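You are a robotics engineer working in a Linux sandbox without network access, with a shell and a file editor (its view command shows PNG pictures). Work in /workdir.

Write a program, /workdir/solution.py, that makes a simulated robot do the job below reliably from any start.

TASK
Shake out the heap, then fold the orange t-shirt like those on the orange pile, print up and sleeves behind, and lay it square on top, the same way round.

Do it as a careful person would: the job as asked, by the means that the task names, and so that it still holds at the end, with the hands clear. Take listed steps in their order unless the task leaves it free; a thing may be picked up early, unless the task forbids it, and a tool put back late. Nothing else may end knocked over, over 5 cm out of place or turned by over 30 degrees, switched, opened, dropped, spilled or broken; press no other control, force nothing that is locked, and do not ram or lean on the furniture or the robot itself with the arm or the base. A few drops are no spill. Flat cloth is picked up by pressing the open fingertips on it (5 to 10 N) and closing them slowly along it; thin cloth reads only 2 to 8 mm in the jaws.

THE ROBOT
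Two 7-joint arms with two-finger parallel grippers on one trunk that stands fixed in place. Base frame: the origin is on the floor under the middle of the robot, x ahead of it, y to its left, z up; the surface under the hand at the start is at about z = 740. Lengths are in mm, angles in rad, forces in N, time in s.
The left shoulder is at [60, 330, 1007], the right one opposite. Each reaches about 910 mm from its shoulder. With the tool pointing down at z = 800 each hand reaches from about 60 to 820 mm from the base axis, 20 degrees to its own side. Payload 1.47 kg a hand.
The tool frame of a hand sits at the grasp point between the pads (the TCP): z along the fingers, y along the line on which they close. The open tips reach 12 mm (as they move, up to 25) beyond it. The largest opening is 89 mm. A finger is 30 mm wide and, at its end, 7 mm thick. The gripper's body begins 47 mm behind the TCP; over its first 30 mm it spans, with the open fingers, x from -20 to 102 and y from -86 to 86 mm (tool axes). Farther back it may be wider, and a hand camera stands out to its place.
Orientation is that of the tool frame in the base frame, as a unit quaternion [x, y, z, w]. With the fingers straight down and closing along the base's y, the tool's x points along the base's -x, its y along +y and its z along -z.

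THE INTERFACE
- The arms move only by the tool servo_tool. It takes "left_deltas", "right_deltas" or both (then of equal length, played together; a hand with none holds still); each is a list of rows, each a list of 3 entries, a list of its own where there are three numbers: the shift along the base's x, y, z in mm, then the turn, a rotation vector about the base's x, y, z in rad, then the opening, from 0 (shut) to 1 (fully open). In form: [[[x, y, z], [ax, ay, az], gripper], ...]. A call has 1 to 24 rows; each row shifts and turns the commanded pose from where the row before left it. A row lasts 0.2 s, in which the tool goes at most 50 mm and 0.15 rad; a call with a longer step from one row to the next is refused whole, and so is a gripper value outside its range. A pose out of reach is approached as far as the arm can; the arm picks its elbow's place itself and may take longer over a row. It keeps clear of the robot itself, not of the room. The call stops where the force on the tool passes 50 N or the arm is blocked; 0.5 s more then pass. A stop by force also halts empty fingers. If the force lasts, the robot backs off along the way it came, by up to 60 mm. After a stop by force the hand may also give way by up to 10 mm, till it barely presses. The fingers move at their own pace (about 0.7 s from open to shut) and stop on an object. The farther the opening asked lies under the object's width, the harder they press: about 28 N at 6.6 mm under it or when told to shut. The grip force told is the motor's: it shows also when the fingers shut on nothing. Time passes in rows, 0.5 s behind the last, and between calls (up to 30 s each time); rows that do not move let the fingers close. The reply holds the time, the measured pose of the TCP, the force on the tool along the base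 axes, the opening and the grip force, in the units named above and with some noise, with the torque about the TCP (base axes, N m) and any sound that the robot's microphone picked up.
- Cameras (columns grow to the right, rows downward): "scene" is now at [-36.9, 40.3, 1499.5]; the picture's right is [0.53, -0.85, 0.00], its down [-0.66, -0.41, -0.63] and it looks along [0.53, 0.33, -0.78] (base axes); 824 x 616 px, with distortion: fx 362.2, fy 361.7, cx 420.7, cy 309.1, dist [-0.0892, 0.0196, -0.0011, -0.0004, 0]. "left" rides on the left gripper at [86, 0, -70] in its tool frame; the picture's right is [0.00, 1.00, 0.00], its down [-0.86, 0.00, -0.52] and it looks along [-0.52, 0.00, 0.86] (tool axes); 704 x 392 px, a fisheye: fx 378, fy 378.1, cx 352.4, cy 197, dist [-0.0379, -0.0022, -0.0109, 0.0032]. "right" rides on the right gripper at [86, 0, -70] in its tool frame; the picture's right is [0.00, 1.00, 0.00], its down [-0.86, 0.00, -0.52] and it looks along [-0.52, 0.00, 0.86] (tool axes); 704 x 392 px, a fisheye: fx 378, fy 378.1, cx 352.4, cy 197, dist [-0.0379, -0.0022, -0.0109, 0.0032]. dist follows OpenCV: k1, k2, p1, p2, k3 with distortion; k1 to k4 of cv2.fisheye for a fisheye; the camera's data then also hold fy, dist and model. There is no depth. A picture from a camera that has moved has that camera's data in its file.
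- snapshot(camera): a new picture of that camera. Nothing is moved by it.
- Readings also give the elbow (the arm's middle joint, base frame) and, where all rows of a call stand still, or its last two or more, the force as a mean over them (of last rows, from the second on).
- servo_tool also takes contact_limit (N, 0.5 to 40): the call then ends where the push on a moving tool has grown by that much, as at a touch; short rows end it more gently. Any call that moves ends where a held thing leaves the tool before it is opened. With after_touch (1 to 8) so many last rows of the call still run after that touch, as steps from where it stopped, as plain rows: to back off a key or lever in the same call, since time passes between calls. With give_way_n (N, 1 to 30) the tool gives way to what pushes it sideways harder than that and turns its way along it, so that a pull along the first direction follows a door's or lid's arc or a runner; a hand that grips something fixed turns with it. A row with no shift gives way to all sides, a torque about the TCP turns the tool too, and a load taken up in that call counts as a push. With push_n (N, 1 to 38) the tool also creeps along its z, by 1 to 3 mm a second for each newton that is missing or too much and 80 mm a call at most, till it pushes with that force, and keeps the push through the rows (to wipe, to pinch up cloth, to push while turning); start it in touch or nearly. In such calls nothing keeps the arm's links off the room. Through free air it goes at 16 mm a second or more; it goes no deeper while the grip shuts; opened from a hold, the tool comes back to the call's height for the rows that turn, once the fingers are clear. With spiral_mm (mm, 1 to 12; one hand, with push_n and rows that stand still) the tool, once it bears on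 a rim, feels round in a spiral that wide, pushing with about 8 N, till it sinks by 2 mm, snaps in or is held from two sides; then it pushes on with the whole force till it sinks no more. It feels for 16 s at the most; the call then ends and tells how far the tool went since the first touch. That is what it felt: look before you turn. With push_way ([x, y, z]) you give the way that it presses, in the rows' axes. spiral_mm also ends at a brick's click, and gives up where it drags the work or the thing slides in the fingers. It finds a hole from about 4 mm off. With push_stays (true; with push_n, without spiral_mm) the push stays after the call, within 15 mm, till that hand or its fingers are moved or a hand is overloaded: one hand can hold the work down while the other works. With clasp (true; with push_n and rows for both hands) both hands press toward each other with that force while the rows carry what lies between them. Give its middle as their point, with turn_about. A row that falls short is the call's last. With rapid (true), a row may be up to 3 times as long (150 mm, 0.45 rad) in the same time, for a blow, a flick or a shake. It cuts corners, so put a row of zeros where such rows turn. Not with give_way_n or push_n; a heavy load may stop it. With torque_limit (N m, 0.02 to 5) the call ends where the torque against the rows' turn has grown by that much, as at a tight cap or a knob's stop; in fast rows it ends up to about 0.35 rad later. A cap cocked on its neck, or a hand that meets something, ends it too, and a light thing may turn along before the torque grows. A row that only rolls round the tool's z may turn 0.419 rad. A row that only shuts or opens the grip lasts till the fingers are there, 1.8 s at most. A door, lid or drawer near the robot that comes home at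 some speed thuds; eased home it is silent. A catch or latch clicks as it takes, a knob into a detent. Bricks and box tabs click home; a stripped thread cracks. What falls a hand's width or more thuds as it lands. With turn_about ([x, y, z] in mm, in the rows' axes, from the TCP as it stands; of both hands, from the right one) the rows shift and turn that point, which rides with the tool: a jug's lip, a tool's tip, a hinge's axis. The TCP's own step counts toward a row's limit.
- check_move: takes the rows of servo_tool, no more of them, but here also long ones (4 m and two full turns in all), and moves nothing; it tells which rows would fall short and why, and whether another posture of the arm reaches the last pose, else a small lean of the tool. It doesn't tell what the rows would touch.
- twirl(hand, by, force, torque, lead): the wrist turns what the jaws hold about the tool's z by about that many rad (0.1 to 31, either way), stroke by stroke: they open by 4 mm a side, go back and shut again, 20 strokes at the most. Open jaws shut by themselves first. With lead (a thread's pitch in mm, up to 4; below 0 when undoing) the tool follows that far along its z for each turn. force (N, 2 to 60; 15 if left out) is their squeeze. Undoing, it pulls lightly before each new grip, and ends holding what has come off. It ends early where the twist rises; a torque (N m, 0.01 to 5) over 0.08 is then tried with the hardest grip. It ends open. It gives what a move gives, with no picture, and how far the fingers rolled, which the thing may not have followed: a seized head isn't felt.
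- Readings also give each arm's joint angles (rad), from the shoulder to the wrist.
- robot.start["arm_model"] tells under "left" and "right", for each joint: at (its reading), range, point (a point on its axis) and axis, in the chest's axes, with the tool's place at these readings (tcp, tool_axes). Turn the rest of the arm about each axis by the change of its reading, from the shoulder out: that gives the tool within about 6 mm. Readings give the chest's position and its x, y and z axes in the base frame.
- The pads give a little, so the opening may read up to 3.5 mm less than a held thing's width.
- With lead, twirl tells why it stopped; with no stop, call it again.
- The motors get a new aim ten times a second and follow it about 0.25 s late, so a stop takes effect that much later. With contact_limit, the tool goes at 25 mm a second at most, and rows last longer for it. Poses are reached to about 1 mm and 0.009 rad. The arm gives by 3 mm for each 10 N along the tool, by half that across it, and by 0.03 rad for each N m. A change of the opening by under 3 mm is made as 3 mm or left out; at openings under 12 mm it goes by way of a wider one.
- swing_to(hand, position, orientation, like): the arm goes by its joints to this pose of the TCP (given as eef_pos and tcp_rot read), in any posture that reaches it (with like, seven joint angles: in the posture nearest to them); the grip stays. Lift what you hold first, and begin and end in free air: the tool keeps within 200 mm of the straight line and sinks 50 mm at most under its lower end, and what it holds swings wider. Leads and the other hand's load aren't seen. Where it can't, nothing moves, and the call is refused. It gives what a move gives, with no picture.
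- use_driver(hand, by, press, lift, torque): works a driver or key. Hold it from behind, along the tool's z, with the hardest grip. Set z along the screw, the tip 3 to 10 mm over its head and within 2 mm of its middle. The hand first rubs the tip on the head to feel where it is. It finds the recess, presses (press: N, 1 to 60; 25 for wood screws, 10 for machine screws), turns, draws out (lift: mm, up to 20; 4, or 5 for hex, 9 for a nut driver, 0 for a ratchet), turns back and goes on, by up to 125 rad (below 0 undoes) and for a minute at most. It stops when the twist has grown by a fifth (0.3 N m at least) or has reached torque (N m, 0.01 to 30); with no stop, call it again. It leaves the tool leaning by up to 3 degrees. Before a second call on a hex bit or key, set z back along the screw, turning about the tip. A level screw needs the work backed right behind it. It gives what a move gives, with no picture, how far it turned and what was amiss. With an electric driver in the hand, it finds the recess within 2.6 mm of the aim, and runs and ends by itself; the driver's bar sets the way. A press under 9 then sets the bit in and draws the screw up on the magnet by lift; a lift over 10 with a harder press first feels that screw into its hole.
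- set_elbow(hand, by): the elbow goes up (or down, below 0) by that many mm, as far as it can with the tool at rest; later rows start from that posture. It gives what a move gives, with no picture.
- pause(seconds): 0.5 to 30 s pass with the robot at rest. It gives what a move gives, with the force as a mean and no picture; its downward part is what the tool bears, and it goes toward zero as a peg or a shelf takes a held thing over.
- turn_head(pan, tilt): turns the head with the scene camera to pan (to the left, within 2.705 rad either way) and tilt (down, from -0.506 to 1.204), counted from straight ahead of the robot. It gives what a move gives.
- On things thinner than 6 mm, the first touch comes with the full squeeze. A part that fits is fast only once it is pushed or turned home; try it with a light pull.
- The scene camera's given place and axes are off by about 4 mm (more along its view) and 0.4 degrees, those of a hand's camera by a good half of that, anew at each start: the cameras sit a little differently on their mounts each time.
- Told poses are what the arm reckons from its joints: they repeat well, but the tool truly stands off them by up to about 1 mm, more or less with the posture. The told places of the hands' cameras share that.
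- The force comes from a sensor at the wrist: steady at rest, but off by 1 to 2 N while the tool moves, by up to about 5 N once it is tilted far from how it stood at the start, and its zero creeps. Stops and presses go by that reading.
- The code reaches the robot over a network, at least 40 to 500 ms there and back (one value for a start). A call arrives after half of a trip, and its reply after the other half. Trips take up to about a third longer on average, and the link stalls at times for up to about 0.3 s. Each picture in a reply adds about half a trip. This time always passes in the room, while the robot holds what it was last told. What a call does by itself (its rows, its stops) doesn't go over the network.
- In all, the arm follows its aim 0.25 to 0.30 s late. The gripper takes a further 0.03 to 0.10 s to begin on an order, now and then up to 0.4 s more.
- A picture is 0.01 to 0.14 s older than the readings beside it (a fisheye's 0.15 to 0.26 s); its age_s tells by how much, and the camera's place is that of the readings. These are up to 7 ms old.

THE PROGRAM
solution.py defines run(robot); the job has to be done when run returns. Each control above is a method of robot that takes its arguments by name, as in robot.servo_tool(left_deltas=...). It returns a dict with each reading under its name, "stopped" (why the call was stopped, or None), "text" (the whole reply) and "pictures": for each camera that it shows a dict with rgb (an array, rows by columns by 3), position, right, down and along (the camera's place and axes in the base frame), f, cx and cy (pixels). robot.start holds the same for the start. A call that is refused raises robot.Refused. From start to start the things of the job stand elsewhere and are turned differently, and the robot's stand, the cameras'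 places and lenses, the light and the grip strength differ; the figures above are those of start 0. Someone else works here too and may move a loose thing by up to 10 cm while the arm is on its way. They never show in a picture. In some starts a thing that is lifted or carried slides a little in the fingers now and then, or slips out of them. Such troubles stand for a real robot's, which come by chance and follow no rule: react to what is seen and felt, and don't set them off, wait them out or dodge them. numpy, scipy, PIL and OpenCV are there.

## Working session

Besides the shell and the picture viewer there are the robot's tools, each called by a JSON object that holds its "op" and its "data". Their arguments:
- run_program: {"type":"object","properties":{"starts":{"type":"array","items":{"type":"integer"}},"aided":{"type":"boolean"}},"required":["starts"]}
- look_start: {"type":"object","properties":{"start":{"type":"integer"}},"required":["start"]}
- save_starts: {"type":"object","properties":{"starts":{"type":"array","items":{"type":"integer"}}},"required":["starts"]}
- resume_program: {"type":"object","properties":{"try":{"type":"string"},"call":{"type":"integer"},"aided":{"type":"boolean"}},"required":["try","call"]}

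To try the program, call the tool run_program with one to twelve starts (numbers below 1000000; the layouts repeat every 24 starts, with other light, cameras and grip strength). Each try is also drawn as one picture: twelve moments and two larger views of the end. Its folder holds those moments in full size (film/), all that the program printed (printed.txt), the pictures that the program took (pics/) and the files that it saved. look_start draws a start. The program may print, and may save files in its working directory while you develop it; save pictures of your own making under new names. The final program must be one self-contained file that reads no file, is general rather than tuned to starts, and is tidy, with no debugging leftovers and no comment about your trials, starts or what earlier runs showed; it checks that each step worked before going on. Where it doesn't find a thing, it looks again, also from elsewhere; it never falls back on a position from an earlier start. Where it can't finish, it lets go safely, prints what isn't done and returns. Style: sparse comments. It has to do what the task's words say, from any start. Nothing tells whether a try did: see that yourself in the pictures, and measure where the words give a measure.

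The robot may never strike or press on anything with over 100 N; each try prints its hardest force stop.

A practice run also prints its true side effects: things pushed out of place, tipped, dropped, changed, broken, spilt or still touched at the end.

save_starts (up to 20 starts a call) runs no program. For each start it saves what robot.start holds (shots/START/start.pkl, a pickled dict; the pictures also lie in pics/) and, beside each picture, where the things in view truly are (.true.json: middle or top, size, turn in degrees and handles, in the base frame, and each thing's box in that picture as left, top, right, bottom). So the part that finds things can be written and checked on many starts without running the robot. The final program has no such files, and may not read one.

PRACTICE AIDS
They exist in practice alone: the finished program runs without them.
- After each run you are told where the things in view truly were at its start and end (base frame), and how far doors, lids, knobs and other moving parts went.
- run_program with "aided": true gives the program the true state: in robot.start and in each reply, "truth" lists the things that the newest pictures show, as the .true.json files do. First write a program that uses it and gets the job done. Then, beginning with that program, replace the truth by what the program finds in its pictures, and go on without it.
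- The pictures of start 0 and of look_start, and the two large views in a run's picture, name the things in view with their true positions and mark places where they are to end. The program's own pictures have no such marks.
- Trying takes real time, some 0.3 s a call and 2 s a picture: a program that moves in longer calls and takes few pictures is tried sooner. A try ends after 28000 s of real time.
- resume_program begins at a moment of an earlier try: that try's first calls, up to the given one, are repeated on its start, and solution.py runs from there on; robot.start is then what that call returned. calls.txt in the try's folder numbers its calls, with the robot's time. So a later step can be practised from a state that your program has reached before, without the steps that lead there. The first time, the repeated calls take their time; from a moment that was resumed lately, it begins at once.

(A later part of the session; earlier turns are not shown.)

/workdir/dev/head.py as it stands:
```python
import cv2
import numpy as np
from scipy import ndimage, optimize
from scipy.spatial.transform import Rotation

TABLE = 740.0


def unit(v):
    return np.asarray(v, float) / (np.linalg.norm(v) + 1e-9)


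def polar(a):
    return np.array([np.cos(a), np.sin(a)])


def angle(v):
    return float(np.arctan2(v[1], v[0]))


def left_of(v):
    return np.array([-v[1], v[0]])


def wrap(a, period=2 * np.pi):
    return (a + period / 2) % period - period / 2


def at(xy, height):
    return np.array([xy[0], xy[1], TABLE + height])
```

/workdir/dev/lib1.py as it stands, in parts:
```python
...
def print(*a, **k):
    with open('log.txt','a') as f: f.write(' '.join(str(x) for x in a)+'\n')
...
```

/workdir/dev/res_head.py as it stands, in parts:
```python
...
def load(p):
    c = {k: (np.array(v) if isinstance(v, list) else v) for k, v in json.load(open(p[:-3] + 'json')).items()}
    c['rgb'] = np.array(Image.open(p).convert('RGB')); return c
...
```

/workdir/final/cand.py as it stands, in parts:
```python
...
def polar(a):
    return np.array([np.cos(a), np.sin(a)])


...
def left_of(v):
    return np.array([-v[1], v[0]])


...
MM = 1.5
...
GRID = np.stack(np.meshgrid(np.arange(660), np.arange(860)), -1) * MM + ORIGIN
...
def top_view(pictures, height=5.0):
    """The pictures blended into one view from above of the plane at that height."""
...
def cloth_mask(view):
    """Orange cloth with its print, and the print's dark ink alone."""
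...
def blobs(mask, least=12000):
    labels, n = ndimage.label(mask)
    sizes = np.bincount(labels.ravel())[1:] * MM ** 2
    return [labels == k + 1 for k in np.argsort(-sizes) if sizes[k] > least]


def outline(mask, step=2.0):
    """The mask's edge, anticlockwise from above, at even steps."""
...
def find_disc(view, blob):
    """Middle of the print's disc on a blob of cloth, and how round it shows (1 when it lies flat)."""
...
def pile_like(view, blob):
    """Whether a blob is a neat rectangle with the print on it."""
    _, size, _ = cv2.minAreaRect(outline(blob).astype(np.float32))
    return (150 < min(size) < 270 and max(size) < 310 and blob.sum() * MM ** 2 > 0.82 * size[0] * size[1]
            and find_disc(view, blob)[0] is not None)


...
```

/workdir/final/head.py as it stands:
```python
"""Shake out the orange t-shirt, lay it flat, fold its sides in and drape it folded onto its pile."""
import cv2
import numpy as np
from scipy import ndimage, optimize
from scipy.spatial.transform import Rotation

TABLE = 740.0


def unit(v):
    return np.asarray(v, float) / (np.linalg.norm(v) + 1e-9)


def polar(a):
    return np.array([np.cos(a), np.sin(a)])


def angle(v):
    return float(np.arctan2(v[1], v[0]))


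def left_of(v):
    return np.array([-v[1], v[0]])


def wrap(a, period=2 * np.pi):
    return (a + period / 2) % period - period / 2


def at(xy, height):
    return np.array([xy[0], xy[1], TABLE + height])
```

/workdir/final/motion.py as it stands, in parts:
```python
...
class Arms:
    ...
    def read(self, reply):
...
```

View /tmp/v.png

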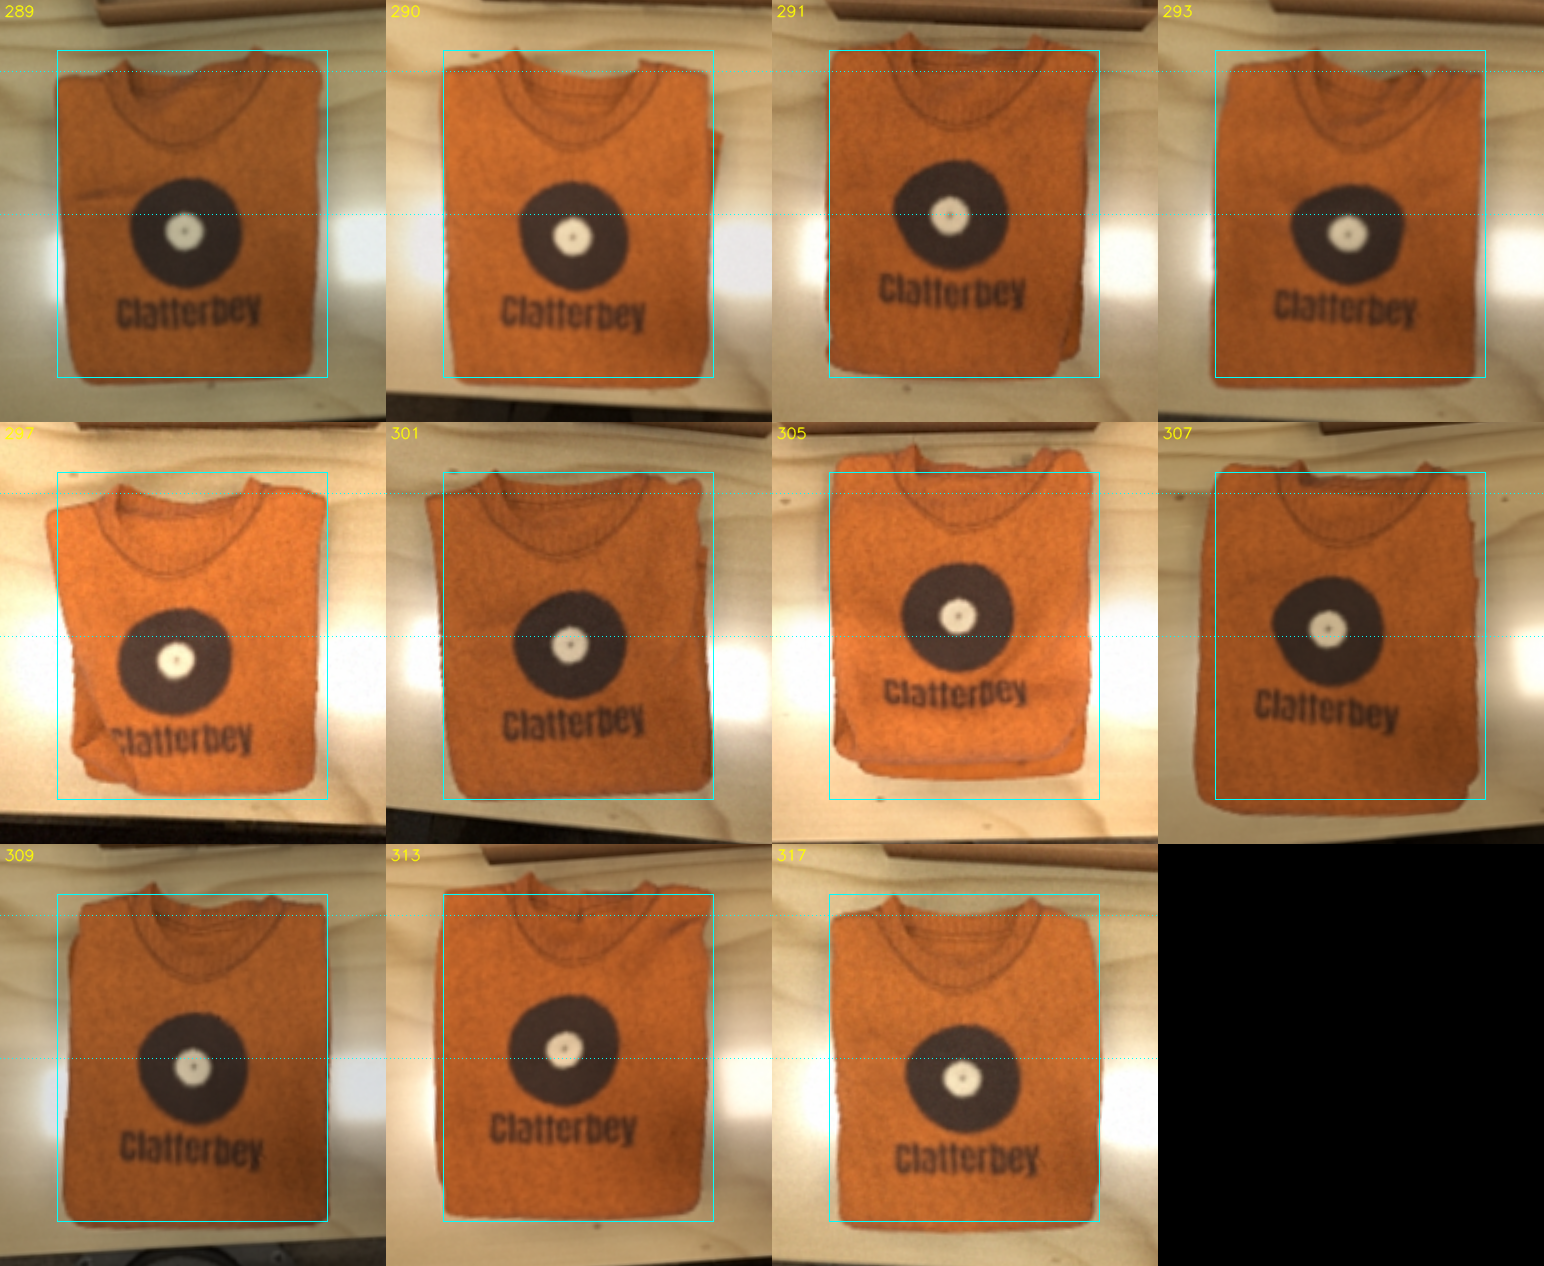

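```bash
cd /workdir/dev; cat > t_chk.py <<'E'
import sys
from vv import *
from multiprocessing import Pool
key=lambda f:int(os.path.basename(f).split('_')[0])
def one(d):
    R=sorted(glob.glob(d+'/pics/*_right.png'),key=key)
    if len(R)<5: return None
    dev=os.path.exists(d+'/log.txt'); q=None; top=0
    if dev:
        L=open(d+'/log.txt').read().splitlines(); c=[l for l in L if l.split()[1]=='corners']
        if not c: return None
        q=c[-1].split('corners')[1]; top=float([l for l in L if 'truth pressed' in l][-1].split()[-1]); pp=R[-6:-4]
    else:
        pp=R[-4:-2]; c=[l for l in open(d+'/printed.txt') if l.startswith('patted')]
        if c: q=c[-1].split('corners')[1].split('neck')[0]; top=float(c[-1].split()[-1])
    v=top_view([load(f) for f in pp],34); P=[b for b in blobs(cloth_mask(v)[0]) if pile_like(v,b)]
    if not P: return d+' nopile'
    centre,_,turn=cv2.minAreaRect(outline(P[0]).astype(np.float32)); c=np.array(centre); d0=find_disc(v,P[0])[0]
    way=max((polar(np.radians(turn+k)) for k in (0,90,180,270)),key=lambda w:w@(c-d0)); fr=np.array([left_of(way),way])
    v=top_view([load(f) for f in R[-2:]],62); b=min(blobs(cloth_mask(v)[0]),key=lambda b:np.linalg.norm(GRID[b].mean(0)-c))
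    o=(outline(b)-c)@fr.T; _,size,_=cv2.minAreaRect(o.astype(np.float32)); m,r=find_disc(v,b)
    if m is None: return d+' nodisc'
    cd=[(su*o[:,0]+sv*o[:,1]).max() for su,sv in((1,-1),(-1,-1),(1,1),(-1,1))]
    s=f"{d[14:]:14s} vmin {o[:,1].min():.0f} vmax {o[:,1].max():.0f} u {o[:,0].min():.0f} {o[:,0].max():.0f} fill {b.sum()*MM**2/size[0]/size[1]:.3f} area {b.sum()*MM**2/1000:.1f} diag {np.round(cd).astype(int)} disc {(fr@(m-d0)).round().astype(int)} r {r:.2f}"
    if q:
        q=np.array([float(x) for x in re.findall(r'-?\d+\.?\d*',q)]).reshape(4,2); g=lambda su,sv:q[np.argmax(su*q[:,0]+sv*q[:,1])].astype(int)
        s+=f" | near {g(1,-1)} {g(-1,-1)} far {g(1,1)} {g(-1,1)} top {top:.0f}"
    return s
if __name__=='__main__':
    with Pool(8) as p: print('\n'.join(x for x in p.map(one,[d for r in sys.argv[1:] for d in sorted(glob.glob(f'/workdir/runs/{r}_start*'))]) if x))
E
python3 t_chk.py 019 021 022 030 023 024
```

```text
019_start120   vmin -116 vmax 125 u -99 91 fill 0.940 area 43.0 diag [192 196 200 204] disc [ 2 29] r 0.93 | near [  86 -112] [ -97 -108] far [ 89 116] [-97 109] top 811
019_start122   vmin -114 vmax 122 u -127 93 fill 0.843 area 43.5 diag [174 213 192 199] disc [-2 27] r 0.95 | near [  82 -100] [-116 -112] far [ 96 107] [-86 118] top 815
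019_start124   vmin -122 vmax 113 u -102 83 fill 0.929 area 40.3 diag [188 205 174 198] disc [-10  17] r 0.96 | near [  85 -114] [ -99 -114] far [ 83 102] [-106  102] top 813
019_start127   vmin -111 vmax 126 u -115 107 fill 0.880 area 46.4 diag [197 204 202 213] disc [ 7 36] r 0.94 | near [109 -96] [-118 -107] far [ 87 126] [-107  111] top 807
019_start128   vmin -112 vmax 118 u -93 97 fill 0.922 area 39.4 diag [197 181 190 188] disc [ 2 22] r 0.95 | near [  91 -109] [ -79 -111] far [ 89 104] [-97 100] top 812
019_start129   vmin -110 vmax 105 u -95 93 fill 0.922 area 37.0 diag [185 189 184 185] disc [ 4 12] r 0.99 | near [  86 -109] [ -89 -111] far [93 96] [-91  99] top 814
019_start131   vmin -112 vmax 115 u -102 92 fill 0.886 area 39.2 diag [190 181 193 181] disc [ 5 19] r 0.95 | near [  93 -107] [ -71 -114] far [ 99 111] [-83 100] top 814
019_start132   vmin -113 vmax 121 u -99 104 fill 0.891 area 40.9 diag [184 185 198 198] disc [-2 25] r 0.95 | near [  78 -107] [ -95 -104] far [104 100] [-98 115] top 815
019_start133   vmin -111 vmax 123 u -102 80 fill 0.931 area 39.0 diag [173 196 183 203] disc [-10  25] r 0.97 | near [  74 -112] [ -94 -113] far [ 80 109] [-100  106] top 812
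019_start139   vmin -115 vmax 121 u -116 85 fill 0.880 area 41.7 diag [182 219 185 191] disc [ 1 23] r 0.94 | near [  80 -115] [-120 -117] far [ 74 114] [-97 101] top 812
019_start140   vmin -112 vmax 108 u -110 99 fill 0.854 area 38.4 diag [194 179 190 162] disc [11 15] r 0.90 | near [  92 -117] [-97 -90] far [ 97 100] [-56 105] top 820
021_start169   vmin -105 vmax 130 u -90 83 fill 0.937 area 38.2 diag [174 179 202 212] disc [-6 45] r 0.94 | near [  77 -102] [-83 -99] far [ 81 134] [-93 128] top 810
021_start170   vmin -113 vmax 103 u -93 102 fill 0.890 area 37.6 diag [177 182 180 177] disc [10  8] r 0.88 | near [ 90 -94] [ -76 -115] far [101  79] [-88  95] top 818
021_start171   vmin -110 vmax 121 u -96 85 fill 0.918 area 37.6 diag [177 190 182 191] disc [-6 25] r 0.99 | near [  83 -106] [ -92 -108] far [ 76 111] [-100  101] top 815
021_start172   vmin -110 vmax 101 u -89 95 fill 0.926 area 36.0 diag [196 172 163 179] disc [6 9] r 0.92 | near [  99 -104] [ -70 -104] far [85 79] [-87  95] top 840
021_start173   vmin -113 vmax 116 u -87 104 fill 0.883 area 38.5 diag [173 187 196 186] disc [ 5 20] r 0.97 | near [  64 -113] [ -88 -116] far [104  96] [-94 102] top 815
021_start175   vmin -115 vmax 118 u -93 102 fill 0.919 area 40.2 diag [201 179 194 189] disc [ 6 24] r 0.91 | near [  99 -113] [ -75 -116] far [ 85 113] [-95  98] top 812
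021_start176   vmin -103 vmax 132 u -100 103 fill 0.901 area 39.8 diag [176 173 203 197] disc [17 49] r 0.87 | near [ 98 -88] [-64 -83] far [ 79 140] [-104   98] top 833
021_start177   vmin -110 vmax 103 u -92 92 fill 0.888 area 34.4 diag [172 184 164 166] disc [-11  14] r 0.69 | near [  80 -100] [ -79 -113] far [90 57] [-85  64] top 832
021_start179   vmin -107 vmax 114 u -95 96 fill 0.926 area 38.8 diag [189 183 192 190] disc [ 4 14] r 0.99 | near [  85 -110] [ -89 -107] far [ 96 101] [-97  97] top 811
021_start181   vmin -113 vmax 114 u -95 107 fill 0.923 area 40.1 diag [209 177 190 187] disc [ 9 18] r 0.96 | near [ 109 -113] [ -68 -115] far [ 85 107] [-97  90] top 810
021_start189   vmin -116 vmax 107 u -83 100 fill 0.916 area 36.7 diag [201 168 181 176] disc [ 5 15] r 0.98 | near [  92 -111] [-56 -98] far [ 84 104] [-88  97] top 823
021_start235   vmin -111 vmax 127 u -100 88 fill 0.921 area 40.9 diag [187 200 195 196] disc [-1 34] r 0.97 | near [  87 -115] [ -98 -116] far [ 79 118] [-93 108] top 810
022_start193   vmin -109 vmax 125 u -95 100 fill 0.957 area 40.7 diag [197 181 202 201] disc [ 1 34] r 0.98 | near [ 104 -101] [ -79 -108] far [ 89 123] [-96 112] top 809
022_start194   vmin -114 vmax 113 u -98 91 fill 0.933 area 40.0 diag [178 205 188 190] disc [-5 18] r 0.94 | near [  81 -107] [ -99 -110] far [ 95 101] [-91 104] top 814
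022_start195   vmin -103 vmax 127 u -93 97 fill 0.911 area 38.4 diag [181 168 195 199] disc [ 2 39] r 0.95 | near [ 97 -94] [-75 -99] far [ 76 131] [-92 116] top 810
022_start197   vmin -102 vmax 124 u -95 100 fill 0.938 area 39.3 diag [188 172 201 198] disc [12 33] r 0.97 | near [100 -96] [ -72 -101] far [ 83 124] [-100  102] top 813
022_start199   vmin -108 vmax 130 u -98 95 fill 0.903 area 41.3 diag [193 187 197 205] disc [-4 44] r 0.96 | near [  96 -102] [ -94 -101] far [ 83 128] [-84 133] top 808
022_start200   vmin -109 vmax 106 u -95 88 fill 0.905 area 35.4 diag [173 183 177 188] disc [-6 11] r 0.89 | near [  81 -105] [ -82 -109] far [ 88 100] [-98  96] top 816
022_start201   vmin -112 vmax 119 u -89 94 fill 0.941 area 37.4 diag [187 171 189 185] disc [ 5 23] r 0.92 | near [ 97 -97] [ -68 -114] far [ 80 116] [-94  98] top 812
022_start203   vmin -107 vmax 123 u -103 90 fill 0.912 area 40.3 diag [178 199 191 197] disc [-6 25] r 0.94 | near [  85 -103] [ -97 -111] far [ 98 107] [-91 103] top 809
022_start205   vmin -106 vmax 121 u -86 96 fill 0.938 area 37.9 diag [194 170 196 189] disc [ 4 25] r 0.97 | near [  95 -109] [ -68 -107] far [ 94 112] [-94 106] top 811
022_start213   vmin -104 vmax 128 u -98 89 fill 0.899 area 38.6 diag [162 187 197 204] disc [-4 33] r 0.91 | near [ 75 -98] [ -88 -107] far [ 91 118] [-94 119] top 814
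030_start289   vmin -112 vmax 116 u -90 92 fill 0.916 area 37.3 diag [181 183 185 191] disc [ 0 19] r 0.98 | near [  78 -108] [ -84 -105] far [93 99] [-93 108] top 812
030_start290   vmin -116 vmax 113 u -99 94 fill 0.893 area 39.3 diag [189 195 189 185] disc [-1 15] r 0.92 | near [  79 -113] [ -93 -110] far [ 93 101] [-94 103] top 816
030_start291   vmin -112 vmax 124 u -89 94 fill 0.922 area 39.7 diag [189 172 197 199] disc [ 4 28] r 0.95 | near [  84 -110] [ -68 -110] far [ 92 111] [-93 113] top 813
030_start293   vmin -118 vmax 113 u -89 94 fill 0.937 area 39.3 diag [205 192 181 185] disc [-1 16] r 0.88 | near [  96 -116] [ -88 -113] far [ 86 105] [-94 102] top 816
030_start297   vmin -109 vmax 106 u -91 100 fill 0.849 area 34.9 diag [167 177 183 183] disc [10 10] r 0.91 | near [ 87 -80] [ -82 -103] far [107  89] [-93  94] top 821
030_start301   vmin -112 vmax 112 u -93 98 fill 0.918 area 39.1 diag [184 193 192 190] disc [-2 20] r 0.95 | near [  71 -116] [-100 -106] far [100  97] [-96 103] top 813
030_start305   vmin -102 vmax 126 u -88 92 fill 0.935 area 38.1 diag [170 171 202 199] disc [ 2 37] r 0.97 | near [ 90 -92] [-65 -89] far [ 93 116] [-81 119] top 823
030_start307   vmin -119 vmax 123 u -86 108 fill 0.937 area 43.8 diag [210 184 206 189] disc [14 36] r 0.96 | near [ 105 -106] [ -81 -106] far [ 95 129] [-80 120] top 812
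030_start309   vmin -112 vmax 122 u -96 86 fill 0.936 area 39.6 diag [187 197 179 197] disc [-5 24] r 0.97 | near [  80 -110] [-101 -105] far [ 75 117] [-97 116] top 809
030_start313   vmin -110 vmax 126 u -91 97 fill 0.938 area 41.3 diag [190 183 202 204] disc [ 7 33] r 0.94 | near [  87 -109] [ -88 -104] far [ 94 116] [-94 118] top 808
030_start317   vmin -116 vmax 114 u -93 91 fill 0.930 area 39.2 diag [191 191 187 178] disc [-2 16] r 0.92 | near [  87 -108] [ -90 -105] far [ 94 104] [-86  99] top 811
023_start276   vmin -118 vmax 107 u -94 98 fill 0.891 area 38.3 diag [184 197 177 182] disc [2 7] r 0.98
023_start277   vmin -113 vmax 112 u -87 101 fill 0.913 area 37.8 diag [188 180 185 182] disc [ 4 18] r 0.94
023_start278   vmin -109 vmax 122 u -84 103 fill 0.947 area 40.5 diag [201 174 209 191] disc [ 7 35] r 0.95
023_start279   vmin -101 vmax 116 u -90 93 fill 0.933 area 36.8 diag [174 174 194 199] disc [ 2 30] r 0.95
023_start280   vmin -111 vmax 105 u -92 101 fill 0.934 area 37.9 diag [192 188 186 174] disc [ 3 10] r 0.98
023_start281   vmin -114 vmax 121 u -91 94 fill 0.957 area 41.2 diag [200 192 196 196] disc [ 1 31] r 0.99
023_start282   vmin -108 vmax 121 u -95 94 fill 0.944 area 40.2 diag [193 184 190 198] disc [ 0 26] r 0.94
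023_start283   vmin -103 vmax 125 u -91 90 fill 0.908 area 37.3 diag [171 171 193 205] disc [-4 38] r 0.97
023_start284   vmin -110 vmax 117 u -95 92 fill 0.924 area 39.1 diag [187 181 185 201] disc [ 3 20] r 0.90
023_start285   vmin -106 vmax 114 u -84 100 fill 0.940 area 38.0 diag [189 170 202 186] disc [ 8 24] r 0.95
023_start286   vmin -112 vmax 118 u -94 105 fill 0.948 area 42.7 diag [197 192 201 197] disc [ 4 30] r 0.96
023_start287   vmin -113 vmax 113 u -92 92 fill 0.907 area 37.6 diag [184 192 181 192] disc [-5 14] r 0.97
024_start264   vmin -110 vmax 121 u -85 96 fill 0.906 area 36.6 diag [181 179 192 184] disc [ 2 18] r 0.96
024_start265   vmin -119 vmax 108 u -86 98 fill 0.886 area 36.7 diag [203 170 164 186] disc [ 6 22] r 0.88
024_start266   vmin -112 vmax 122 u -96 91 fill 0.923 area 40.2 diag [194 179 192 202] disc [-3 26] r 0.98
024_start267   vmin -104 vmax 121 u -84 100 fill 0.943 area 38.9 diag [192 170 197 193] disc [ 7 30] r 0.97
024_start268   vmin -107 vmax 118 u -92 97 fill 0.937 area 38.8 diag [194 171 194 198] disc [ 7 32] r 0.98
024_start269   vmin -106 vmax 120 u -84 90 fill 0.942 area 37.0 diag [178 175 190 194] disc [ 3 29] r 0.98
024_start270   vmin -113 vmax 112 u -94 93 fill 0.913 area 37.9 diag [189 183 183 188] disc [-5  9] r 0.94
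024_start271   vmin -104 vmax 122 u -94 99 fill 0.885 area 38.5 diag [170 178 204 209] disc [-1 33] r 0.95
024_start272   vmin -105 vmax 118 u -90 101 fill 0.939 area 39.6 diag [193 173 202 197] disc [ 8 29] r 0.96
024_start273   vmin -112 vmax 116 u -92 97 fill 0.927 area 39.3 diag [183 192 193 191] disc [ 0 21] r 0.97
024_start274   vmin -103 vmax 121 u -101 93 fill 0.883 area 37.5 diag [188 174 180 200] disc [-3 24] r 0.89
024_start275   vmin -120 vmax 113 u -98 90 fill 0.935 area 40.5 diag [197 207 182 179] disc [ 2 15] r 0.94
```

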